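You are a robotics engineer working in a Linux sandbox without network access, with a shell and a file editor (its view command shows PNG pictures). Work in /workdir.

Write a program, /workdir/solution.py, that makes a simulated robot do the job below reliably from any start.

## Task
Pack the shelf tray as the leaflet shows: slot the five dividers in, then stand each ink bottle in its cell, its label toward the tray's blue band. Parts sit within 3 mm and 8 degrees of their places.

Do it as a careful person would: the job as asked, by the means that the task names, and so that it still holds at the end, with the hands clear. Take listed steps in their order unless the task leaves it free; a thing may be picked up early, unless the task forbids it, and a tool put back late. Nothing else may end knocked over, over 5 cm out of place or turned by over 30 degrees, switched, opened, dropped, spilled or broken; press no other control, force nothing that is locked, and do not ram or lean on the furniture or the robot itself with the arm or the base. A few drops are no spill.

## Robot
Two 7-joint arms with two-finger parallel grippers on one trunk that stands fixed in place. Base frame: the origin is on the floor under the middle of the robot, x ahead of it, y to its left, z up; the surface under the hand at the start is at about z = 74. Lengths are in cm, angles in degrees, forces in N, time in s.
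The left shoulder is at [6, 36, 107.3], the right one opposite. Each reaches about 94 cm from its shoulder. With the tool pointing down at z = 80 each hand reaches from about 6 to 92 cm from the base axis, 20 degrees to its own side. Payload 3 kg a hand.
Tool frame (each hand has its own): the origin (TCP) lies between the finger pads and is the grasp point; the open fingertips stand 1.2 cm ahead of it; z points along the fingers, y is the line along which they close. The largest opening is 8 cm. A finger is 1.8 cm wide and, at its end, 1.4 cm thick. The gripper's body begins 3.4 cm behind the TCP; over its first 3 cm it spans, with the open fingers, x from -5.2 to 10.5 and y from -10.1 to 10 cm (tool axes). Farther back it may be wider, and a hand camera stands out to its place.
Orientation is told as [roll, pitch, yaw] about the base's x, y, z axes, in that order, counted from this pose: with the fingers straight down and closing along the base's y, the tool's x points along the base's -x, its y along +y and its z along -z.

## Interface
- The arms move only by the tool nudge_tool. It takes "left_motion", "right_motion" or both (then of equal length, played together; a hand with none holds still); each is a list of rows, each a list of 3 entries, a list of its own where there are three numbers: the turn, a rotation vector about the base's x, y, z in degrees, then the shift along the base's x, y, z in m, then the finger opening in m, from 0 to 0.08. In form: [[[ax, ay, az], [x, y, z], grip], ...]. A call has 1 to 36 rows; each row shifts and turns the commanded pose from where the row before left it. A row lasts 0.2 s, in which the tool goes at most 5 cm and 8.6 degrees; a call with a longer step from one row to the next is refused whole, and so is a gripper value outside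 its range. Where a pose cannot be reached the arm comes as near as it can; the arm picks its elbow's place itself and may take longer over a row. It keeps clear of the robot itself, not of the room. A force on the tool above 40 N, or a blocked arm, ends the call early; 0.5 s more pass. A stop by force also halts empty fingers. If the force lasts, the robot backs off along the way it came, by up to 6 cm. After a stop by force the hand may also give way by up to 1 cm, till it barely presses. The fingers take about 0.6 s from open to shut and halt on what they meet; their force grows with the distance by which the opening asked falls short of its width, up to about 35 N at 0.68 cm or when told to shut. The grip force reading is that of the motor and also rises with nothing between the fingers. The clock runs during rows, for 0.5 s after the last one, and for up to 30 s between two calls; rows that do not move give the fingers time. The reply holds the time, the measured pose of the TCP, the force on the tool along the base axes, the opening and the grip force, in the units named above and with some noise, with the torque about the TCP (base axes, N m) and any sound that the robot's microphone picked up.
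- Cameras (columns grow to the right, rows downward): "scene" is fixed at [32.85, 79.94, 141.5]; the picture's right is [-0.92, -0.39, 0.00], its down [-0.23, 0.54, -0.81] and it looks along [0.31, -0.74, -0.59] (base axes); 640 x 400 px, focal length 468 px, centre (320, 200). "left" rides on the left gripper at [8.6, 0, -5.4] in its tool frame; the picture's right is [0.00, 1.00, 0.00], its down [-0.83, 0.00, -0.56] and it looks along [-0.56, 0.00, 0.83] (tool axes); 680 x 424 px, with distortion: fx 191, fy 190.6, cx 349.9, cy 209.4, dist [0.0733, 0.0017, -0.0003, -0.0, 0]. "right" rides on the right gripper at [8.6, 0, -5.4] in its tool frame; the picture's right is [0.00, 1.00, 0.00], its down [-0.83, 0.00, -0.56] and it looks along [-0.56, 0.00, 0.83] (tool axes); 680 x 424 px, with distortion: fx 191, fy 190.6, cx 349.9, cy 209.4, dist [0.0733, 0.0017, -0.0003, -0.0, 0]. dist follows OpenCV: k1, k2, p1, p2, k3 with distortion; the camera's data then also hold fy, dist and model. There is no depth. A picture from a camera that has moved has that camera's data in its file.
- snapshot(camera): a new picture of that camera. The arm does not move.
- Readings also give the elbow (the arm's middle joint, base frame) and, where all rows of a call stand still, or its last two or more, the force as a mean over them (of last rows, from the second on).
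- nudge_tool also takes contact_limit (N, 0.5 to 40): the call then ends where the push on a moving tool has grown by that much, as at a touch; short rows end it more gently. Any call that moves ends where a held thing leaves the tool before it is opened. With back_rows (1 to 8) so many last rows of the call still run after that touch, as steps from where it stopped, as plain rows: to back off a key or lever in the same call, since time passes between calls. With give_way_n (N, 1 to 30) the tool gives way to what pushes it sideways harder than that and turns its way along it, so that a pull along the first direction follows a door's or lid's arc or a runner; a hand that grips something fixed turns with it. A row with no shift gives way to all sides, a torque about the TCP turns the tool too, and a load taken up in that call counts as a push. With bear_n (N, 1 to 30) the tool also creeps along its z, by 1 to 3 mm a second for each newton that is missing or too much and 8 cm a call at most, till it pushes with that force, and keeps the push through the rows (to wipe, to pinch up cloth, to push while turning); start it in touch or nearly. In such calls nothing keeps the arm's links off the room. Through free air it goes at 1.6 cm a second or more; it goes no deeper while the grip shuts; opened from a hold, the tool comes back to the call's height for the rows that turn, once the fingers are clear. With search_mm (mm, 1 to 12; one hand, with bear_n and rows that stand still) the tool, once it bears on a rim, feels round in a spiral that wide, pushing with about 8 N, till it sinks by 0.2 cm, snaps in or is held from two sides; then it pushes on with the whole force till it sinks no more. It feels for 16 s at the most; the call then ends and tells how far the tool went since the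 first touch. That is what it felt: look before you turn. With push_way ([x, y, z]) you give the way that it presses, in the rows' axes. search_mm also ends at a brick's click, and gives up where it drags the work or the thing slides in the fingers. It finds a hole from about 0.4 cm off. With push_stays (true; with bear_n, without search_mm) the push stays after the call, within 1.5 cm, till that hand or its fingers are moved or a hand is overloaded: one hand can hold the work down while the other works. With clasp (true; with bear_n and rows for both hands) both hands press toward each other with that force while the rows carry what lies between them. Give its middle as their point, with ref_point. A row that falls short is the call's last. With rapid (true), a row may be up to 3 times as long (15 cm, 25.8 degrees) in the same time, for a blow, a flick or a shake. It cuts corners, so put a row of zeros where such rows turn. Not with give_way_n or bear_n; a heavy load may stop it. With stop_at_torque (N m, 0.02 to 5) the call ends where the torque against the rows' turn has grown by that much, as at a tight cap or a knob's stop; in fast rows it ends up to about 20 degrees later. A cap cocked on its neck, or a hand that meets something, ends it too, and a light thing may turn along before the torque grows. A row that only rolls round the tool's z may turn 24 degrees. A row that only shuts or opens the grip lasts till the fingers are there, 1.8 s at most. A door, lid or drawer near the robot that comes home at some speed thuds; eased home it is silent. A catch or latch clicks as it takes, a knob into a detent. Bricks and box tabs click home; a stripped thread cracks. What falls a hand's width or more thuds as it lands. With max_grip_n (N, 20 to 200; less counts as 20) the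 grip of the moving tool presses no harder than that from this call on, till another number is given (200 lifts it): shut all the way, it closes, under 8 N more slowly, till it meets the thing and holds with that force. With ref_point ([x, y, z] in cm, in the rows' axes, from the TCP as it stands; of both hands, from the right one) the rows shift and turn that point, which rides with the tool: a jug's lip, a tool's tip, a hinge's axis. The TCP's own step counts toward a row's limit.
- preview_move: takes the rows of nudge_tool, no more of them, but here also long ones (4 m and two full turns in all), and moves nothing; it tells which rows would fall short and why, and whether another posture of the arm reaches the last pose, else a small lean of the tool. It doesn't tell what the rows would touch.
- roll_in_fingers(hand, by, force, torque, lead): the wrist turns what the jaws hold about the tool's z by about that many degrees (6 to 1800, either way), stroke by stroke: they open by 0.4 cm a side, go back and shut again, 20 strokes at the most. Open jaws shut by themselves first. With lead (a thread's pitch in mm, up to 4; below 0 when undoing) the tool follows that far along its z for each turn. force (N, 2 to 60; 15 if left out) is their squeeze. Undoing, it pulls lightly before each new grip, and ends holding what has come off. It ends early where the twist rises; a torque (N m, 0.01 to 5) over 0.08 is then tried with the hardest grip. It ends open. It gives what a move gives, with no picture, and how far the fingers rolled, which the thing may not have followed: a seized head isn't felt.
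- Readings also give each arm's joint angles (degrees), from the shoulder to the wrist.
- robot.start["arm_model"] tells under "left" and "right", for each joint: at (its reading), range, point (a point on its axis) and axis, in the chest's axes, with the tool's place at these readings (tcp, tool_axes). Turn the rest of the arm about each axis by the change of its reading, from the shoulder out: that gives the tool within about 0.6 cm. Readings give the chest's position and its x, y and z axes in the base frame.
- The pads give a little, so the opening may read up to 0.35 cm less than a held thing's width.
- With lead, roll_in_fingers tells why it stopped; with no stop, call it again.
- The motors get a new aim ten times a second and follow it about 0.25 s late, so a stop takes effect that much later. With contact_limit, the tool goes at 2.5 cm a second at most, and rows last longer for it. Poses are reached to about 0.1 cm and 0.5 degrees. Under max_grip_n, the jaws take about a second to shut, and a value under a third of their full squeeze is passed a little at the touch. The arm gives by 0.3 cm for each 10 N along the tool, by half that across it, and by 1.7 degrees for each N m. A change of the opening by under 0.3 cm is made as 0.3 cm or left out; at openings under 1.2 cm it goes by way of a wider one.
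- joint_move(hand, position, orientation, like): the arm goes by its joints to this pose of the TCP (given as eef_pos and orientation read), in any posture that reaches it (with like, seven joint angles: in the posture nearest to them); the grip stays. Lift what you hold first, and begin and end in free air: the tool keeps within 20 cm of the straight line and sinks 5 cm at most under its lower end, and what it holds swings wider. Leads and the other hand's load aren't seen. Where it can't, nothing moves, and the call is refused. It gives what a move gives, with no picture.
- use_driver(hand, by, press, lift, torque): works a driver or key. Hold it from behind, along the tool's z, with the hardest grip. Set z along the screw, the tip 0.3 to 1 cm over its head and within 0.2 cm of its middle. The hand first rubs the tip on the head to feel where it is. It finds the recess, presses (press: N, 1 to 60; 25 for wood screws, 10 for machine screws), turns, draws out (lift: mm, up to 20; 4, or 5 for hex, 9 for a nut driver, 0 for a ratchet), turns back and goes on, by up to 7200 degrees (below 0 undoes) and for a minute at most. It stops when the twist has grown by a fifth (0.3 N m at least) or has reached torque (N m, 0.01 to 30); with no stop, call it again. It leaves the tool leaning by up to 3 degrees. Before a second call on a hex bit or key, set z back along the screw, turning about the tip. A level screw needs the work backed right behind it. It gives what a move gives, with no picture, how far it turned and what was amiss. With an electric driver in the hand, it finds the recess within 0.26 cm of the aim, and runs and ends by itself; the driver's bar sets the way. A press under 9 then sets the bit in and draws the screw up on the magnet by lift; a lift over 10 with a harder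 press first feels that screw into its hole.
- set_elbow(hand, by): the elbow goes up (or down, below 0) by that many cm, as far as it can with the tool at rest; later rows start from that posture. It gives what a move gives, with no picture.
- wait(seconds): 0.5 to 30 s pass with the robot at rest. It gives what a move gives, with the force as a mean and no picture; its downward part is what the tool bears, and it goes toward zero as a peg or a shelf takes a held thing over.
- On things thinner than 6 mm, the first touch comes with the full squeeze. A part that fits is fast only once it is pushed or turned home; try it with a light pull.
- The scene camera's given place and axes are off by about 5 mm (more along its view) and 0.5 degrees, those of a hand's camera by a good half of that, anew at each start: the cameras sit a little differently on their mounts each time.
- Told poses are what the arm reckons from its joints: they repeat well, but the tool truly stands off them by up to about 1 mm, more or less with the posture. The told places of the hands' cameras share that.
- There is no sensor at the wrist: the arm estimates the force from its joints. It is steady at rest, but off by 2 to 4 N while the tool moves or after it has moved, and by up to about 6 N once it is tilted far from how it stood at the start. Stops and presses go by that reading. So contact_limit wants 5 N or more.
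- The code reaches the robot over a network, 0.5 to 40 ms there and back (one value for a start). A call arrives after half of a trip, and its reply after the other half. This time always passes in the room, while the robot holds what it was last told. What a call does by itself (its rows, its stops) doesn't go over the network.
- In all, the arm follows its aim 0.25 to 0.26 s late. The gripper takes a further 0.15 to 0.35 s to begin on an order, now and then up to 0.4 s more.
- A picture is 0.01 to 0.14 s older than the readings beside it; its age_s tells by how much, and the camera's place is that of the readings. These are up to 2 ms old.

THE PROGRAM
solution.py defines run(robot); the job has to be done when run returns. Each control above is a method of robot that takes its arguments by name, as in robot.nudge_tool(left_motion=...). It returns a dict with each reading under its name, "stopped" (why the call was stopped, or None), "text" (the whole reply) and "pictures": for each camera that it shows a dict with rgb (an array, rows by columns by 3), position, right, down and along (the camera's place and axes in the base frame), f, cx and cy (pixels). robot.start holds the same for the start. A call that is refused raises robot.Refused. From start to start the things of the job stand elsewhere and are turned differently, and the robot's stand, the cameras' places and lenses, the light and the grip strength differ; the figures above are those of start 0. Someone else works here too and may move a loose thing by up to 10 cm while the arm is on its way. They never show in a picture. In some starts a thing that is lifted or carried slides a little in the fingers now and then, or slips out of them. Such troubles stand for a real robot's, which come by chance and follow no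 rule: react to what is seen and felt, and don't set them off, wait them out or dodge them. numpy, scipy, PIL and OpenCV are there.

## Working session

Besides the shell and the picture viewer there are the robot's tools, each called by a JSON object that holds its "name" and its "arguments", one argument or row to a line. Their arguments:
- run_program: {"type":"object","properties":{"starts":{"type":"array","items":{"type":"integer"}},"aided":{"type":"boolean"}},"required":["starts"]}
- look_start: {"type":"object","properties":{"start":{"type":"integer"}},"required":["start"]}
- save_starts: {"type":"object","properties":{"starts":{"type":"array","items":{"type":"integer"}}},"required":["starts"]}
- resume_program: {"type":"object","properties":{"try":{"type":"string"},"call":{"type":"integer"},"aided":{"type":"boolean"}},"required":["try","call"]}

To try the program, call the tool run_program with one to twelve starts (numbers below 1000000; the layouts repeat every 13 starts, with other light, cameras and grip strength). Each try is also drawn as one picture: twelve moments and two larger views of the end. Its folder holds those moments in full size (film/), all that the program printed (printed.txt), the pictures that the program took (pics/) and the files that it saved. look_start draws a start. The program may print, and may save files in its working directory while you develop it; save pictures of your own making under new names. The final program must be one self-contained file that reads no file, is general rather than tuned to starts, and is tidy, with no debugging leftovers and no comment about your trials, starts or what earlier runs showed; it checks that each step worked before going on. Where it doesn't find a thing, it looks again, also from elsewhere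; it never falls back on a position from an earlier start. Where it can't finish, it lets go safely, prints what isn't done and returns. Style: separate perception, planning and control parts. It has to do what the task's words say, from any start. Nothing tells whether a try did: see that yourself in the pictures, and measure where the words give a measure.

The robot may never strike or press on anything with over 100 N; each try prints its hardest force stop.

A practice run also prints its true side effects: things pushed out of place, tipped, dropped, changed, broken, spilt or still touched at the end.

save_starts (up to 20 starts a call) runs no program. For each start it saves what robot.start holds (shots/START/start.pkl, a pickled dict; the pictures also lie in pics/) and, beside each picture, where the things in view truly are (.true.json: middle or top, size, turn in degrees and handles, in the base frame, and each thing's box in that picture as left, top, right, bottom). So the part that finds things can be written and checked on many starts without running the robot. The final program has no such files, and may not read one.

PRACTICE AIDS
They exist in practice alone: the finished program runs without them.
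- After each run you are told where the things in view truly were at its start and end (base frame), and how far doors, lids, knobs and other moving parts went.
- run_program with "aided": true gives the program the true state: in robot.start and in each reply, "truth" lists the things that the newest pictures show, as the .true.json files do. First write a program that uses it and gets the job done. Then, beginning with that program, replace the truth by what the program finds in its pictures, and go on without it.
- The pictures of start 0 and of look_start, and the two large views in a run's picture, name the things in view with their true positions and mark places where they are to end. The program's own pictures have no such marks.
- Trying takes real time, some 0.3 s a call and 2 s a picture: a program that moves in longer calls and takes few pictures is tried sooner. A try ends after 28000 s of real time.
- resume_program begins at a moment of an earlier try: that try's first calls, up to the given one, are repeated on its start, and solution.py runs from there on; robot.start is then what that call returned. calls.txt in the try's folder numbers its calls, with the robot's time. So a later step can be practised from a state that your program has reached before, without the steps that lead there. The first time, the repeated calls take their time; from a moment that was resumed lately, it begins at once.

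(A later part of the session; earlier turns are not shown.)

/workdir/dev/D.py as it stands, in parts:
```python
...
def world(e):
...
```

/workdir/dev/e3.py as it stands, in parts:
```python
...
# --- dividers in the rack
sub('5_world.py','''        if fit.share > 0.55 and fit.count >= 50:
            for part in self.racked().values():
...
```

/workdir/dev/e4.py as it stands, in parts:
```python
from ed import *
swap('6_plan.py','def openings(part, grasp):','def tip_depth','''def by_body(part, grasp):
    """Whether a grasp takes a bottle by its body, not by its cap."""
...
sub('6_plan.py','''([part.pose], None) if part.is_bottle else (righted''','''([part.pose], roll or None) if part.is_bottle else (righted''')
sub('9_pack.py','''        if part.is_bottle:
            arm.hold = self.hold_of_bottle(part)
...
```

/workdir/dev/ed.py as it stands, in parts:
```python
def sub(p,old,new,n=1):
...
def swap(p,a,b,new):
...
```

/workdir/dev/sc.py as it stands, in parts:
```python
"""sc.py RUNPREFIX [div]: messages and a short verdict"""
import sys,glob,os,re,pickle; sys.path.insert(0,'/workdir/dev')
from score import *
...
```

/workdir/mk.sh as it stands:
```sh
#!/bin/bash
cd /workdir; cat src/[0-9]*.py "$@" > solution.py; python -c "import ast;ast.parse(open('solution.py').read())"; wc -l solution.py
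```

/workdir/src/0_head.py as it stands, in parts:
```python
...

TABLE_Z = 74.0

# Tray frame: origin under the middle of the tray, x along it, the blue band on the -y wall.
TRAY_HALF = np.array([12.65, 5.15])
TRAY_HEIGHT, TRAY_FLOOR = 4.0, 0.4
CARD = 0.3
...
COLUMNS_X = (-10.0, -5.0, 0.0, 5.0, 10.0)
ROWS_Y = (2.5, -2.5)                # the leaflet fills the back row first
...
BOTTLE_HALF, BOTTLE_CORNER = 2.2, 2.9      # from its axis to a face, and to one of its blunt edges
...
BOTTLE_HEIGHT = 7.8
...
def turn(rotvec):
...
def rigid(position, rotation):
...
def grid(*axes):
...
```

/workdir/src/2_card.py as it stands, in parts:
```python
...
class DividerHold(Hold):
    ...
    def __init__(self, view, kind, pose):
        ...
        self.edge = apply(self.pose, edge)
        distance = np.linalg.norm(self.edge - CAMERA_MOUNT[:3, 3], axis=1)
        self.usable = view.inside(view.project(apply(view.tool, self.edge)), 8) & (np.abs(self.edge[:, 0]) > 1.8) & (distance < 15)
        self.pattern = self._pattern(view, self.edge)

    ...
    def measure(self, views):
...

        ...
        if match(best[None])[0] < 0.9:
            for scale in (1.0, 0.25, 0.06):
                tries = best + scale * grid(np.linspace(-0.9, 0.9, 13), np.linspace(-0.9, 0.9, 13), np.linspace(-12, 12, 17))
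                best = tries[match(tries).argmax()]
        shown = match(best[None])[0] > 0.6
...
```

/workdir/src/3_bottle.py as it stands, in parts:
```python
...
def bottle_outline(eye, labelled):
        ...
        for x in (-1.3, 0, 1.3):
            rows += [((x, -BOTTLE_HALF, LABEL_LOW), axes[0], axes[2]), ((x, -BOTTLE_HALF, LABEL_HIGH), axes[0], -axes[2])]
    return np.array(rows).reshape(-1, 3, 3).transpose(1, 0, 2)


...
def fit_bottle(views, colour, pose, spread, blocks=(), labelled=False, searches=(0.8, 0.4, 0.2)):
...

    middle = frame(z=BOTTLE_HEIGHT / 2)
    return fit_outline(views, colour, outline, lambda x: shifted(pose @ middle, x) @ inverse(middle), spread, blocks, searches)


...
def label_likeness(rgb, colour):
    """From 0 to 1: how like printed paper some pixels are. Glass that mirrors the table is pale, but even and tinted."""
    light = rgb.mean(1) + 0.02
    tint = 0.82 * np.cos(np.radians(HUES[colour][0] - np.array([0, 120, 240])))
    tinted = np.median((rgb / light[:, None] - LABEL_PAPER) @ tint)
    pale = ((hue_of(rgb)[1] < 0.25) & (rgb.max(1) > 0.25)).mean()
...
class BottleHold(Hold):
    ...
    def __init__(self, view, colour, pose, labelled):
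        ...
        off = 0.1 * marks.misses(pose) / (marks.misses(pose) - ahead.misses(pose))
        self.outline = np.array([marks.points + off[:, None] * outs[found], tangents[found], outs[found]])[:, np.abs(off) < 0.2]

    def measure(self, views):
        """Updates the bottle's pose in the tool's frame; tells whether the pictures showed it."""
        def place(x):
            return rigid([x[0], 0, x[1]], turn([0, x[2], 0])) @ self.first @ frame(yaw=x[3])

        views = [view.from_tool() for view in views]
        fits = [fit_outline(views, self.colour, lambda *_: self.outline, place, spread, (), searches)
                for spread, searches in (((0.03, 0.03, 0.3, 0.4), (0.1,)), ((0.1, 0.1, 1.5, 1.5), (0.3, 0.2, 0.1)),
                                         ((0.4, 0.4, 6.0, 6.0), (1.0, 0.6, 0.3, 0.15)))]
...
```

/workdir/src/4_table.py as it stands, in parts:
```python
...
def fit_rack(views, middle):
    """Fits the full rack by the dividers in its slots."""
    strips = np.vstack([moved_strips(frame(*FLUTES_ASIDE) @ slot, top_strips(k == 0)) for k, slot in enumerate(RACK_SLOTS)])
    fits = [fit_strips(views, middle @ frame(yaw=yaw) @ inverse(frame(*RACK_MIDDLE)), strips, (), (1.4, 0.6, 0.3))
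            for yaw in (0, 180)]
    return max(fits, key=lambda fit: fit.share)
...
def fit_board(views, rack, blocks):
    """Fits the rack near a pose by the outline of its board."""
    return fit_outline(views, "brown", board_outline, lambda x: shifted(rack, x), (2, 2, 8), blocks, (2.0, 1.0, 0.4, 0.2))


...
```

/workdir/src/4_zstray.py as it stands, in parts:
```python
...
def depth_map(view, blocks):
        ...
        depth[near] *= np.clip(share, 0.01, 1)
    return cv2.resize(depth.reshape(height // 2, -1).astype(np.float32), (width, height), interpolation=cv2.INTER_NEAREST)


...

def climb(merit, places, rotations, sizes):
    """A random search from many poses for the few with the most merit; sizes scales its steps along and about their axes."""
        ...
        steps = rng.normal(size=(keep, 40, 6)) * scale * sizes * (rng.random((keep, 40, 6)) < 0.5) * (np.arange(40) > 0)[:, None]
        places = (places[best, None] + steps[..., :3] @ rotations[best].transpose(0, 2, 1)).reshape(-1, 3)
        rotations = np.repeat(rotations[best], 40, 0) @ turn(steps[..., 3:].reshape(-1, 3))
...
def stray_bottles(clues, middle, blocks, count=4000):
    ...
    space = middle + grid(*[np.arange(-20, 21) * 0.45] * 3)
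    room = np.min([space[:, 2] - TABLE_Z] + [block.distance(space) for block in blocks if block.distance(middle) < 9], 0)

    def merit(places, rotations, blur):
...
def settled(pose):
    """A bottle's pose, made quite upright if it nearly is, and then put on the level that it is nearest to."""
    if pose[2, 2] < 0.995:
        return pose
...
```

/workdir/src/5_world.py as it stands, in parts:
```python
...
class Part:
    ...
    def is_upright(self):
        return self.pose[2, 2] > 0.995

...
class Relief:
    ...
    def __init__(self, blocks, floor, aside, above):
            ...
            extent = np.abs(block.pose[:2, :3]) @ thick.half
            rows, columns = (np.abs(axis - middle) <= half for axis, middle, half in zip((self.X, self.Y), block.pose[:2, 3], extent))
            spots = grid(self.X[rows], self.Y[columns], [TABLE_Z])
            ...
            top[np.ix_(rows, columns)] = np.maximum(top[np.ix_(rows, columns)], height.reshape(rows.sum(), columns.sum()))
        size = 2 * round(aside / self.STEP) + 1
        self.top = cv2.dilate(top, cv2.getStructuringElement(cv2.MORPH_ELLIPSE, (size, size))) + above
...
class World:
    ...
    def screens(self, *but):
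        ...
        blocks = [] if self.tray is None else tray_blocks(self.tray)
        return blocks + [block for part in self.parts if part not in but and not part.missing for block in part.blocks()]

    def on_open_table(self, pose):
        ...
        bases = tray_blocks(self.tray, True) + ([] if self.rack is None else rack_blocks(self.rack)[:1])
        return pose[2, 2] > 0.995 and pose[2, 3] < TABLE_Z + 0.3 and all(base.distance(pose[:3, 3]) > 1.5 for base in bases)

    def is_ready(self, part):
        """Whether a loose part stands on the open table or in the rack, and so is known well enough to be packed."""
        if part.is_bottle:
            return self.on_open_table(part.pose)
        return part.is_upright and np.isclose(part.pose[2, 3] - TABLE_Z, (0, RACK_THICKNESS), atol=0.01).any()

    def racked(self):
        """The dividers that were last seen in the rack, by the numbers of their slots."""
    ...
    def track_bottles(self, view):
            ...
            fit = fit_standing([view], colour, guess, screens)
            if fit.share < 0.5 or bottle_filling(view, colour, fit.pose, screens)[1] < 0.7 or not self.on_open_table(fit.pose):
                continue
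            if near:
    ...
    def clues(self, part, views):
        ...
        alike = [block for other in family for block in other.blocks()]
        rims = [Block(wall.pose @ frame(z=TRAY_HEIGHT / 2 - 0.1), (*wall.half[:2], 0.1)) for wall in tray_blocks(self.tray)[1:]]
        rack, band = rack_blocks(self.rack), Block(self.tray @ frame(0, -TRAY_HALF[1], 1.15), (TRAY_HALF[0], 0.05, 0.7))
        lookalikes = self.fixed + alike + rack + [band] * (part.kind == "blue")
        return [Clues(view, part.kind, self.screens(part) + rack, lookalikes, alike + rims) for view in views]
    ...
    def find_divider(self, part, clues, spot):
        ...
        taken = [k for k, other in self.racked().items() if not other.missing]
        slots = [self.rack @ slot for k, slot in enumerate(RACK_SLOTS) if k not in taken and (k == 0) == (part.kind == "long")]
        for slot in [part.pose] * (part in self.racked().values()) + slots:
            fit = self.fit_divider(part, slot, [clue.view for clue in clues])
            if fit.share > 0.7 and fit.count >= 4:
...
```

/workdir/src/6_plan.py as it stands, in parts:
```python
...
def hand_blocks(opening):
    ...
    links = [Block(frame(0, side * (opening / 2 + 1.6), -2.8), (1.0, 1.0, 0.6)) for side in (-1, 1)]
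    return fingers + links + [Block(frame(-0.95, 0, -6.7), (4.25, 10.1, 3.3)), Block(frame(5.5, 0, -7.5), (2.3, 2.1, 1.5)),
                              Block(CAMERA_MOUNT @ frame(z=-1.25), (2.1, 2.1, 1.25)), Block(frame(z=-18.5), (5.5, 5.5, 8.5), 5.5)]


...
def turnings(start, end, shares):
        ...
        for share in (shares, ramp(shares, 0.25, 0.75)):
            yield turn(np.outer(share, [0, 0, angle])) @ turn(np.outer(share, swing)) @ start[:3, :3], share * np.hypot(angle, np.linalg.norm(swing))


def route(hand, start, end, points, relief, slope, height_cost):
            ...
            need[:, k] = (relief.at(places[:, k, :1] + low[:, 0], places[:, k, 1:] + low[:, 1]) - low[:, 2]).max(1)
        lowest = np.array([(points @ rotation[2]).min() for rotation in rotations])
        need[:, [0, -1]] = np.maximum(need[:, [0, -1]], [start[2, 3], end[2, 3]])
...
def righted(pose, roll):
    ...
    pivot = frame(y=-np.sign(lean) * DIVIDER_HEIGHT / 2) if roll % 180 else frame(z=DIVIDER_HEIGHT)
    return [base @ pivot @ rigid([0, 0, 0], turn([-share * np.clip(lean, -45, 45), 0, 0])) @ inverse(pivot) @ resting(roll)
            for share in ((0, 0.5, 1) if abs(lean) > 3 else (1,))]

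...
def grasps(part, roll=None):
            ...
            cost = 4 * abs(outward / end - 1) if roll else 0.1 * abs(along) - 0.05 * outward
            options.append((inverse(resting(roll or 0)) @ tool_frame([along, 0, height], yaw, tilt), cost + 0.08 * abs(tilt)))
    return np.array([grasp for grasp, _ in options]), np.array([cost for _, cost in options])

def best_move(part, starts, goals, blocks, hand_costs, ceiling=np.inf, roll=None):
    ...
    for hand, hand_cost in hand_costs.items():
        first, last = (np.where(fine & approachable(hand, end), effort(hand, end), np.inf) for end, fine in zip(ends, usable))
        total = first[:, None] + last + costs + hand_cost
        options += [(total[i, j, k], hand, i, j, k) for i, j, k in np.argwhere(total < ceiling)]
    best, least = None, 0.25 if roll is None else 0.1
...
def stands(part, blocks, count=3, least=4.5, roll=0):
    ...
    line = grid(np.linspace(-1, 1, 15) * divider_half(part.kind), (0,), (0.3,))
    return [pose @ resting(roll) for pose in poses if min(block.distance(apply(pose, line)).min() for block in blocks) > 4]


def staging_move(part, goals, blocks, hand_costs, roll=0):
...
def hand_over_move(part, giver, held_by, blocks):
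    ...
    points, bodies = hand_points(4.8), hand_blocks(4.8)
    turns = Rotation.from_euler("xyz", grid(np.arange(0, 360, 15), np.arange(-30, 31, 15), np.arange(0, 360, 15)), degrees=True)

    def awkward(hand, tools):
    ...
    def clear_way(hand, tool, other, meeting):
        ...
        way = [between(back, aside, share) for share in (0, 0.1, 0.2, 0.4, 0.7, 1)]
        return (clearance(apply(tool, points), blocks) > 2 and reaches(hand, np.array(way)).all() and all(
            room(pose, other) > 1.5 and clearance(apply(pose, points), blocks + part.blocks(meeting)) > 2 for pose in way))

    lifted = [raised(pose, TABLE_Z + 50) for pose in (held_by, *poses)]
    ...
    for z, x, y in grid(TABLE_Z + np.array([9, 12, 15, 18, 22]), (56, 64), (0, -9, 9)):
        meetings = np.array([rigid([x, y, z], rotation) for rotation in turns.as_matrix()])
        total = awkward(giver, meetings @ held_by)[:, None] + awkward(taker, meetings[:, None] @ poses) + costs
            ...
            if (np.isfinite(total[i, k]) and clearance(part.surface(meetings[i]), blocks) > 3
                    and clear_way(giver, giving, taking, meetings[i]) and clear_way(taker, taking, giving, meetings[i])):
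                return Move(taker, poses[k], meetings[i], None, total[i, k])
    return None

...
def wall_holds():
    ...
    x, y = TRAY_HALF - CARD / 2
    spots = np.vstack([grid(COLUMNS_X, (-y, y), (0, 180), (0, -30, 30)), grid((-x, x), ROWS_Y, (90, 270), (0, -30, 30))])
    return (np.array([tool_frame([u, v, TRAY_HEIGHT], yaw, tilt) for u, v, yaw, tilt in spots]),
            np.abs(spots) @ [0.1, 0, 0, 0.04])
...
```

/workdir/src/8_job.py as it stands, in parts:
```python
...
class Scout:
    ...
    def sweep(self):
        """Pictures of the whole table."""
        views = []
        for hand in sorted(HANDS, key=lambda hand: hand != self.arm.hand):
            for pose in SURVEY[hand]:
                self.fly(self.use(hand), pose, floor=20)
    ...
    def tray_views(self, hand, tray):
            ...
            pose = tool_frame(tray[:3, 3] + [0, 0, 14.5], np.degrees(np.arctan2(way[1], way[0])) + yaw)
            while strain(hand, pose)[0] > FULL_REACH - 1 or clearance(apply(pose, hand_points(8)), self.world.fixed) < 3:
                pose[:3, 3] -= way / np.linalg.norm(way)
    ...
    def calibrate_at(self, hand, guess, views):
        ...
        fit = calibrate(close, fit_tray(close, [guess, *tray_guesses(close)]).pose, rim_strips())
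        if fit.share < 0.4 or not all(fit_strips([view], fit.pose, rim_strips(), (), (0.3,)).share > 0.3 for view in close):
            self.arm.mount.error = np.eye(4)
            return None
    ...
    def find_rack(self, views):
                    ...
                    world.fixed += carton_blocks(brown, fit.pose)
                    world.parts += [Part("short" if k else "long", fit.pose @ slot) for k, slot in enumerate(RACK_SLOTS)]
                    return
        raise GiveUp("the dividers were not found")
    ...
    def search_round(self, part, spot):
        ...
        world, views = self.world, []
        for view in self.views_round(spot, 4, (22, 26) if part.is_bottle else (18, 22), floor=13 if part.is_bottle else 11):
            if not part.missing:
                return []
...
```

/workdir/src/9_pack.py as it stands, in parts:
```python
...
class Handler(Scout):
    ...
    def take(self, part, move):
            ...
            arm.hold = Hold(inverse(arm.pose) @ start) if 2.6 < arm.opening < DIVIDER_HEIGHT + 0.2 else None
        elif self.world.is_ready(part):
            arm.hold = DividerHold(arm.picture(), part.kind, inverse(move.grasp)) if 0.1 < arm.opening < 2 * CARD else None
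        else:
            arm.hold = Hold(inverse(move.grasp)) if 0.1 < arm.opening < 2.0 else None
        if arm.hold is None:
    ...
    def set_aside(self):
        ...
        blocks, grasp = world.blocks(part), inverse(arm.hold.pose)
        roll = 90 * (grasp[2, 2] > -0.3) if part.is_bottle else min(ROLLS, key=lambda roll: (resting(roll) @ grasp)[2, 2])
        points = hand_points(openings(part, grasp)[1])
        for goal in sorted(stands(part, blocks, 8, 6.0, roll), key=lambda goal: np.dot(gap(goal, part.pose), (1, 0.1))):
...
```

```bash
cd /workdir && cp -r src dev/src_before_tidy && cat > dev/tidy1.py <<'EOF'
import sys; sys.path.insert(0,'/workdir/dev')
from ed import *
sub('2_card.py','''        distance = np.linalg.norm(self.edge - CAMERA_MOUNT[:3, 3], axis=1)
        self.usable = view.inside(view.project(apply(view.tool, self.edge)), 8) & (np.abs(self.edge[:, 0]) > 1.8) & (distance < 15)
''','''        near = np.linalg.norm(self.edge - CAMERA_MOUNT[:3, 3], axis=1) < 15
        beside_fingers = np.abs(self.edge[:, 0]) > 1.8
        self.usable = view.inside(view.project(apply(view.tool, self.edge)), 8) & beside_fingers & near
''')
sub('2_card.py','''            for scale in (1.0, 0.25, 0.06):
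                tries = best + scale * grid(np.linspace(-0.9, 0.9, 13), np.linspace(-0.9, 0.9, 13), np.linspace(-12, 12, 17))
''','''            steps = grid(np.linspace(-0.9, 0.9, 13), np.linspace(-0.9, 0.9, 13), np.linspace(-12, 12, 17))
            for scale in (1.0, 0.25, 0.06):
                tries = best + scale * steps
''')
sub('3_bottle.py','''            rows += [((x, -BOTTLE_HALF, LABEL_LOW), axes[0], axes[2]), ((x, -BOTTLE_HALF, LABEL_HIGH), axes[0], -axes[2])]
''','''            rows += [((x, -BOTTLE_HALF, LABEL_LOW), axes[0], axes[2]),
                     ((x, -BOTTLE_HALF, LABEL_HIGH), axes[0], -axes[2])]
''')
sub('3_bottle.py','''    middle = frame(z=BOTTLE_HEIGHT / 2)
    return fit_outline(views, colour, outline, lambda x: shifted(pose @ middle, x) @ inverse(middle), spread, blocks, searches)
''','''    def place(x):
        middle = frame(z=BOTTLE_HEIGHT / 2)
        return shifted(pose @ middle, x) @ inverse(middle)

    return fit_outline(views, colour, outline, place, spread, blocks, searches)
''')
sub('3_bottle.py','''    """From 0 to 1: how like printed paper some pixels are. Glass that mirrors the table is pale, but even and tinted."""
''','''    """From 0 to 1: how like printed paper some pixels are.

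    Glass that mirrors the table is pale as well, but even and tinted."""
''')
sub('3_bottle.py','''        self.outline = np.array([marks.points + off[:, None] * outs[found], tangents[found], outs[found]])[:, np.abs(off) < 0.2]
''','''        as_seen = np.array([marks.points + off[:, None] * outs[found], tangents[found], outs[found]])
        self.outline = as_seen[:, np.abs(off) < 0.2]
''')
sub('4_table.py','''    strips = np.vstack([moved_strips(frame(*FLUTES_ASIDE) @ slot, top_strips(k == 0)) for k, slot in enumerate(RACK_SLOTS)])
''','''    strips = np.vstack([moved_strips(frame(*FLUTES_ASIDE) @ slot, top_strips(k == 0))
                        for k, slot in enumerate(RACK_SLOTS)])
''')
sub('4_table.py','''    return fit_outline(views, "brown", board_outline, lambda x: shifted(rack, x), (2, 2, 8), blocks, (2.0, 1.0, 0.4, 0.2))
''','''    searches = (2.0, 1.0, 0.4, 0.2)
    return fit_outline(views, "brown", board_outline, lambda x: shifted(rack, x), (2, 2, 8), blocks, searches)
''')
sub('4_zstray.py','''    return cv2.resize(depth.reshape(height // 2, -1).astype(np.float32), (width, height), interpolation=cv2.INTER_NEAREST)
''','''    depth = depth.reshape(height // 2, -1).astype(np.float32)
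    return cv2.resize(depth, (width, height), interpolation=cv2.INTER_NEAREST)
''')
swap('4_zstray.py','def climb(','        places = (places[best, None] + steps','''# The rounds of a random search: how many poses are kept, the scale of their steps, and the blur of the maps.
CLIMB_ROUNDS = ((150, 1.2, 3.0), (110, 1.0, 3.0), (80, 0.7, 3.0), (60, 0.5, 3.0), (50, 0.4, 1.5), (40, 0.3, 1.5),
                (24, 0.2, 1.5), (12, 0.2, 1.5), (12, 0.12, 0.7), (8, 0.1, 0.7), (8, 0.06, 0.7))


def climb(merit, places, rotations, sizes):
    """A random search from many poses for the few with the most merit.

    The six sizes scale its steps along and about a pose's axes."""
    rng = np.random.default_rng(0)

    def scores(blur):
        batches = range(0, len(places), 2000)
        return np.concatenate([merit(places[k:k + 2000], rotations[k:k + 2000], blur) for k in batches])

    score = scores(3.0)
    for keep, scale, blur in CLIMB_ROUNDS:
        best = np.argsort(-score)[:keep]
        steps = rng.normal(size=(keep, 40, 6)) * scale * sizes * (rng.random((keep, 40, 6)) < 0.5)
        steps[:, 0] = 0
''')
sub('4_zstray.py','''    room = np.min([space[:, 2] - TABLE_Z] + [block.distance(space) for block in blocks if block.distance(middle) < 9], 0)
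''','''    near = [block for block in blocks if block.distance(middle) < 9]
    room = np.min([space[:, 2] - TABLE_Z] + [block.distance(space) for block in near], axis=0)
''')
swap('5_world.py','            rows, columns = (np.abs(axis - middle)','        size = 2 * round(aside','''            rows = np.abs(self.X - block.pose[0, 3]) <= extent[0]
            columns = np.abs(self.Y - block.pose[1, 3]) <= extent[1]
            spots, patch = grid(self.X[rows], self.Y[columns], [TABLE_Z]), np.ix_(rows, columns)
            height = TABLE_Z + 100 * (1 - thick.entry(spots + [0, 0, 100], spots))
            top[patch] = np.maximum(top[patch], height.reshape(rows.sum(), columns.sum()))
''')
sub('5_world.py','''        return blocks + [block for part in self.parts if part not in but and not part.missing for block in part.blocks()]
''','''        parts = [part for part in self.parts if part not in but and not part.missing]
        return blocks + [block for part in parts for block in part.blocks()]
''')
sub('5_world.py','''        return pose[2, 2] > 0.995 and pose[2, 3] < TABLE_Z + 0.3 and all(base.distance(pose[:3, 3]) > 1.5 for base in bases)
''','''        return (pose[2, 2] > UPRIGHT and pose[2, 3] < TABLE_Z + 0.3
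                and all(base.distance(pose[:3, 3]) > 1.5 for base in bases))
''')
sub('5_world.py','return self.pose[2, 2] > 0.995','return self.pose[2, 2] > UPRIGHT')
sub('4_zstray.py','if pose[2, 2] < 0.995:','if pose[2, 2] < UPRIGHT:')
sub('0_head.py','''TABLE_Z = 74.0
''','''TABLE_Z = 74.0
UPRIGHT = 0.995     # the cosine of the most by which a standing part may seem to lean
''')
sub('5_world.py','''            if fit.share < 0.5 or bottle_filling(view, colour, fit.pose, screens)[1] < 0.7 or not self.on_open_table(fit.pose):
''','''            if (fit.share < 0.5 or bottle_filling(view, colour, fit.pose, screens)[1] < 0.7
                    or not self.on_open_table(fit.pose)):
''')
sub('5_world.py','''        rims = [Block(wall.pose @ frame(z=TRAY_HEIGHT / 2 - 0.1), (*wall.half[:2], 0.1)) for wall in tray_blocks(self.tray)[1:]]
        rack, band = rack_blocks(self.rack), Block(self.tray @ frame(0, -TRAY_HALF[1], 1.15), (TRAY_HALF[0], 0.05, 0.7))
''','''        walls, rack = tray_blocks(self.tray)[1:], rack_blocks(self.rack)
        rims = [Block(wall.pose @ frame(z=TRAY_HEIGHT / 2 - 0.1), (*wall.half[:2], 0.1)) for wall in walls]
        band = Block(self.tray @ frame(0, -TRAY_HALF[1], 1.15), (TRAY_HALF[0], 0.05, 0.7))
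''')
sub('5_world.py','''        slots = [self.rack @ slot for k, slot in enumerate(RACK_SLOTS) if k not in taken and (k == 0) == (part.kind == "long")]
''','''        slots = [self.rack @ slot for k, slot in enumerate(RACK_SLOTS)
                 if k not in taken and (k == 0) == (part.kind == "long")]
''')
sub('6_plan.py','''    return fingers + links + [Block(frame(-0.95, 0, -6.7), (4.25, 10.1, 3.3)), Block(frame(5.5, 0, -7.5), (2.3, 2.1, 1.5)),
                              Block(CAMERA_MOUNT @ frame(z=-1.25), (2.1, 2.1, 1.25)), Block(frame(z=-18.5), (5.5, 5.5, 8.5), 5.5)]
''','''    body = Block(frame(-0.95, 0, -6.7), (4.25, 10.1, 3.3))
    bracket = Block(frame(5.5, 0, -7.5), (2.3, 2.1, 1.5))
    camera = Block(CAMERA_MOUNT @ frame(z=-1.25), (2.1, 2.1, 1.25))
    wrist = Block(frame(z=-18.5), (5.5, 5.5, 8.5), 5.5)
    return [*fingers, *links, body, bracket, camera, wrist]
''')
sub('6_plan.py','''            yield turn(np.outer(share, [0, 0, angle])) @ turn(np.outer(share, swing)) @ start[:3, :3], share * np.hypot(angle, np.linalg.norm(swing))
''','''            rotations = turn(np.outer(share, [0, 0, angle])) @ turn(np.outer(share, swing)) @ start[:3, :3]
            yield rotations, share * np.hypot(angle, np.linalg.norm(swing))
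''')
sub('6_plan.py','''    return [base @ pivot @ rigid([0, 0, 0], turn([-share * np.clip(lean, -45, 45), 0, 0])) @ inverse(pivot) @ resting(roll)
''','''    back = -np.clip(lean, -45, 45)
    return [base @ pivot @ rigid([0, 0, 0], turn([share * back, 0, 0])) @ inverse(pivot) @ resting(roll)
''')
sub('6_plan.py','''            options.append((inverse(resting(roll or 0)) @ tool_frame([along, 0, height], yaw, tilt), cost + 0.08 * abs(tilt)))
''','''            tool = inverse(resting(roll or 0)) @ tool_frame([along, 0, height], yaw, tilt)
            options.append((tool, cost + 0.08 * abs(tilt)))
''')
sub('6_plan.py','''        first, last = (np.where(fine & approachable(hand, end), effort(hand, end), np.inf) for end, fine in zip(ends, usable))
''','''        first, last = (np.where(fine & approachable(hand, end), effort(hand, end), np.inf)
                       for end, fine in zip(ends, usable))
''')
sub('6_plan.py','''    return [pose @ resting(roll) for pose in poses if min(block.distance(apply(pose, line)).min() for block in blocks) > 4]
''','''    return [pose @ resting(roll) for pose in poses
            if min(block.distance(apply(pose, line)).min() for block in blocks) > 4]
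''')
sub('6_plan.py','''    turns = Rotation.from_euler("xyz", grid(np.arange(0, 360, 15), np.arange(-30, 31, 15), np.arange(0, 360, 15)), degrees=True)
''','''    angles = grid(np.arange(0, 360, 15), np.arange(-30, 31, 15), np.arange(0, 360, 15))
    rotations = Rotation.from_euler("xyz", angles, degrees=True).as_matrix()
''')
sub('6_plan.py','for rotation in turns.as_matrix()])','for rotation in rotations])')
sub('6_plan.py','''        return (clearance(apply(tool, points), blocks) > 2 and reaches(hand, np.array(way)).all() and all(
            room(pose, other) > 1.5 and clearance(apply(pose, points), blocks + part.blocks(meeting)) > 2 for pose in way))
''','''        things = blocks + part.blocks(meeting)
        return (clearance(apply(tool, points), blocks) > 2 and reaches(hand, np.array(way)).all()
                and all(room(pose, other) > 1.5 and clearance(apply(pose, points), things) > 2 for pose in way))
''')
sub('6_plan.py','''                    and clear_way(giver, giving, taking, meetings[i]) and clear_way(taker, taking, giving, meetings[i])):
''','''                    and clear_way(giver, giving, taking, meetings[i])
                    and clear_way(taker, taking, giving, meetings[i])):
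''')
sub('6_plan.py','''    spots = np.vstack([grid(COLUMNS_X, (-y, y), (0, 180), (0, -30, 30)), grid((-x, x), ROWS_Y, (90, 270), (0, -30, 30))])
''','''    tilts = (0, -30, 30)
    spots = np.vstack([grid(COLUMNS_X, (-y, y), (0, 180), tilts), grid((-x, x), ROWS_Y, (90, 270), tilts)])
''')
sub('8_job.py','''        views = []
        for yaw in (-85, 0, 85):
''','''        views, points = [], hand_points(8)
        for yaw in (-85, 0, 85):
''')
sub('8_job.py','clearance(apply(pose, hand_points(8)), self.world.fixed) < 3:','clearance(apply(pose, points), self.world.fixed) < 3:')
sub('8_job.py','''        if fit.share < 0.4 or not all(fit_strips([view], fit.pose, rim_strips(), (), (0.3,)).share > 0.3 for view in close):
''','''        shares = [fit_strips([view], fit.pose, rim_strips(), (), (0.3,)).share for view in close]
        if fit.share < 0.4 or min(shares) <= 0.3:
''')
sub('8_job.py','''                    world.parts += [Part("short" if k else "long", fit.pose @ slot) for k, slot in enumerate(RACK_SLOTS)]
''','''                    for k, slot in enumerate(RACK_SLOTS):
                        world.parts.append(Part("short" if k else "long", fit.pose @ slot))
''')
sub('8_job.py','''        for view in self.views_round(spot, 4, (22, 26) if part.is_bottle else (18, 22), floor=13 if part.is_bottle else 11):
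''','''        distances, floor = ((22, 26), 13) if part.is_bottle else ((18, 22), 11)
        for view in self.views_round(spot, 4, distances, floor):
''')
sub('9_pack.py','''        elif self.world.is_ready(part):
            arm.hold = DividerHold(arm.picture(), part.kind, inverse(move.grasp)) if 0.1 < arm.opening < 2 * CARD else None
''','''        elif self.world.is_ready(part):
            gripped = 0.1 < arm.opening < 2 * CARD
            arm.hold = DividerHold(arm.picture(), part.kind, inverse(move.grasp)) if gripped else None
''')
sub('9_pack.py','''        roll = 90 * (grasp[2, 2] > -0.3) if part.is_bottle else min(ROLLS, key=lambda roll: (resting(roll) @ grasp)[2, 2])
''','''        if part.is_bottle:
            roll = 90 * (grasp[2, 2] > -0.3)
        else:
            roll = min(ROLLS, key=lambda roll: (resting(roll) @ grasp)[2, 2])
''')
EOF
python dev/tidy1.py && ./mk.sh && awk 'length>120 {print FILENAME":"FNR": "length": "$0}' src/*.py | cut -c1-200; python dev/lint.py; diff -r dev/src_before_tidy src | head -400 | grep -c '^[<>]'; sed -n 88,115p src/4_zstray.py
```

```text
2805 solution.py
undefined {}
unused []
attr? {'STEP', 'X', 'CENTRE', 'Y'}
143
    return points[peaks[np.argsort(-score.ravel()[peaks])[:count]]]


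# The rounds of a random search: how many poses are kept, the scale of their steps, and the blur of the maps.
CLIMB_ROUNDS = ((150, 1.2, 3.0), (110, 1.0, 3.0), (80, 0.7, 3.0), (60, 0.5, 3.0), (50, 0.4, 1.5), (40, 0.3, 1.5),
                (24, 0.2, 1.5), (12, 0.2, 1.5), (12, 0.12, 0.7), (8, 0.1, 0.7), (8, 0.06, 0.7))


def climb(merit, places, rotations, sizes):
    """A random search from many poses for the few with the most merit.

    The six sizes scale its steps along and about a pose's axes."""
    rng = np.random.default_rng(0)

    def scores(blur):
        batches = range(0, len(places), 2000)
        return np.concatenate([merit(places[k:k + 2000], rotations[k:k + 2000], blur) for k in batches])

    score = scores(3.0)
    for keep, scale, blur in CLIMB_ROUNDS:
        best = np.argsort(-score)[:keep]
        steps = rng.normal(size=(keep, 40, 6)) * scale * sizes * (rng.random((keep, 40, 6)) < 0.5)
        steps[:, 0] = 0
        places = (places[best, None] + steps[..., :3] @ rotations[best].transpose(0, 2, 1)).reshape(-1, 3)
        rotations = np.repeat(rotations[best], 40, 0) @ turn(steps[..., 3:].reshape(-1, 3))
        score = scores(blur)
        best = score.reshape(keep, 40).argmax(1) + 40 * np.arange(keep)
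        places, rotations, score = places[best], rotations[best], score[best]
```

```bash
cd /workdir && ./mk.sh dev/tail.py && cat dev/tail.py && cat dev/score.py && df -h /workdir | tail -1 && du -sh runs
```

```text
2857 solution.py


# ---------------------------------------------------------------- development only
import pickle, time, traceback
_run = run
LOG = []
CUR = {}
def _stack(): return '>'.join(f.name for f in traceback.extract_stack()[:-2] if f.name not in ('work', 'fill_all', 'fill', 'attempt', 'advance', 'go_to_see', 'views_round') and any(f.name in vars(c) for c in (Packer, Handler, Scout)))
def _state():
    p = CUR.get('p')
    if p is None: return None
    w = p.world
    return dict(tray=w.tray, rack=w.rack, fixed=[(b.pose, b.half) for b in w.fixed], tray_missing=w.tray_missing, parts=[dict(copy.deepcopy(vars(x))) for x in w.parts],
                mounts={h: a.mount.error.copy() for h, a in p.arms.items()}, hand=p.arm.hand, hold=None if p.arm.hold is None else p.arm.hold.pose)
class Proxy:
    def __init__(s, r): s.r = r; s.start = r.start; s.Refused = r.Refused; s.n = 0; s.clock = 0; s.truth = {}
    def __getattr__(s, name):
        def call(**kw):
            st = _stack()
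            if s.n >= MAX_CALLS or CUR['p'].setbacks > MAX_SETBACKS: raise RuntimeError('dev cutoff')
            if HOOK: kw = HOOK(s, name, kw, st) or kw
            r = getattr(s.r, name)(**kw); s.n += 1
            e = dict(kind=name, tag=st, n=s.n, truth=r.get('truth'), state=_state())
            if name == 'snapshot':
                h = kw['camera']; p = dict(r['pictures'][h]); p['png'] = cv2.imencode('.png', p.pop('rgb'))[1]
                e.update(kind='snap', hand=h, pic=p, opening=CUR['p'].arms[h].opening, pose=CUR['p'].arms[h].pose)
                print(f"{s.n:4d} {s.clock:6.1f} snap {h[0]} {st}")
            else:
                e.update(rep={k: v for k, v in r.items() if k not in ('pictures', 'truth')}, args=kw); s.clock = r.get('clock', s.clock)
                for h in HANDS:
                    if h + '_motion' in kw or kw.get('hand') == h:
                        print(f"{s.n:4d} {s.clock:6.1f} {name[:5]} {h[0]} {st} n{len(kw.get(h + '_motion', []))} p{r[h + '_eef_pos']} o{r[h + '_orientation']} F{r[h + '_wrist_force']} g{r[h + '_opening']} j{[round(q) for q in r[h + '_joint angles'][:3]]} {(r['stopped'] or '')[:70]}")
            LOG.append(e)
            return r
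        return call
HOOK = None
MAX_CALLS, MAX_SETBACKS = 480, 6
_init = Packer.__init__
def _i(self, robot): CUR['p'] = self; _init(self, robot)
Packer.__init__ = _i
def run(robot):
    t0 = time.process_time()
    for h in HANDS:
        if h not in robot.start.get('pictures', {}): continue
        p = dict(robot.start['pictures'][h]); p['png'] = cv2.imencode('.png', p.pop('rgb'))[1]
        LOG.append(dict(kind='snap', tag='start', n=0, hand=h, pic=p, opening=8, truth=robot.start.get('truth'), state=None, pose=None))
    try: _run(Proxy(robot))
    except Exception: print('CRASH', traceback.format_exc())
    finally:
        LOG.append(dict(kind='end', tag='end', n=-1, truth=None, state=_state()))
        pickle.dump(LOG, open('log.pkl', 'wb'))
    print('cpu %.0f' % (time.process_time() - t0)); print(' ' * 3000)
"""score.py RUNPREFIX : deviations at the end of aided runs (from the logged truth)"""
import sys,glob,os; sys.path.insert(0,'/workdir/dev')
import pickle, numpy as np
COL=("red","orange","green","blue","purple")
def score(things):
    tray=[t for t in things if t['name']=='shelf tray']
    if not tray: return 'no tray in view'
    tray=tray[0]; a=np.radians(tray['yaw']); R=np.array([[np.cos(a),np.sin(a)],[-np.sin(a),np.cos(a)]])
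    bad=[];worst=0;wa=0;cells=set()
    for t in things:
        p=R@(np.array(t['centre'][:2])-tray['centre'][:2]); dy=t['yaw']-tray['yaw']; n=t['name']
        if 'bottle' in n:
            g=(-10+5*COL.index(n.split()[0]),2.5*np.sign(p[1])); ang=abs((dy+180)%360-180); z=78.3
        elif n=='long divider': g=(0,0); ang=abs((dy+90)%180-90); z=76.2
        elif n=='short divider': g=(min((-7.5,-2.5,2.5,7.5),key=lambda x:abs(x-p[0])),0); ang=abs(dy%180-90); z=76.2
        else: continue
        d=np.linalg.norm([*(p-g),t['centre'][2]-z]); cells.add(g); worst=max(worst,d); wa=max(wa,ang)
        if d>0.3 or ang>8 or t.get('tilt',0)>3: bad.append((n,p.round(2).tolist(),t['centre'][2],ang,t.get('tilt')))
    return f"{len(cells)}/15 worst {worst:.2f} cm {wa:.0f} deg {'BAD '+str(bad) if bad else 'ok'}"
if __name__=='__main__':
  for d in sorted(glob.glob(f'/workdir/runs/{sys.argv[1]}*')):
    print('==',os.path.basename(d),end=' ')
    if os.path.exists(d+'/log.pkl'):
        L=[e for e in pickle.load(open(d+'/log.pkl','rb')) if e['truth']]
        if L:
            e=max(L[-8:],key=lambda e:(sum('holder' not in t['name'] for t in e['truth']),e['n']))
            print(score(e['truth']),'calls',L[-1]['n'],end='')
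    print()
    import re
    for l in open(d+'/printed.txt'):
        if l.strip() and not re.match(r' *\d+ +[\d.]+ ',l): print('    ',l.rstrip()[:200])
/dev/vda        252G   12G   70G  14% /
9.7G	runs
```

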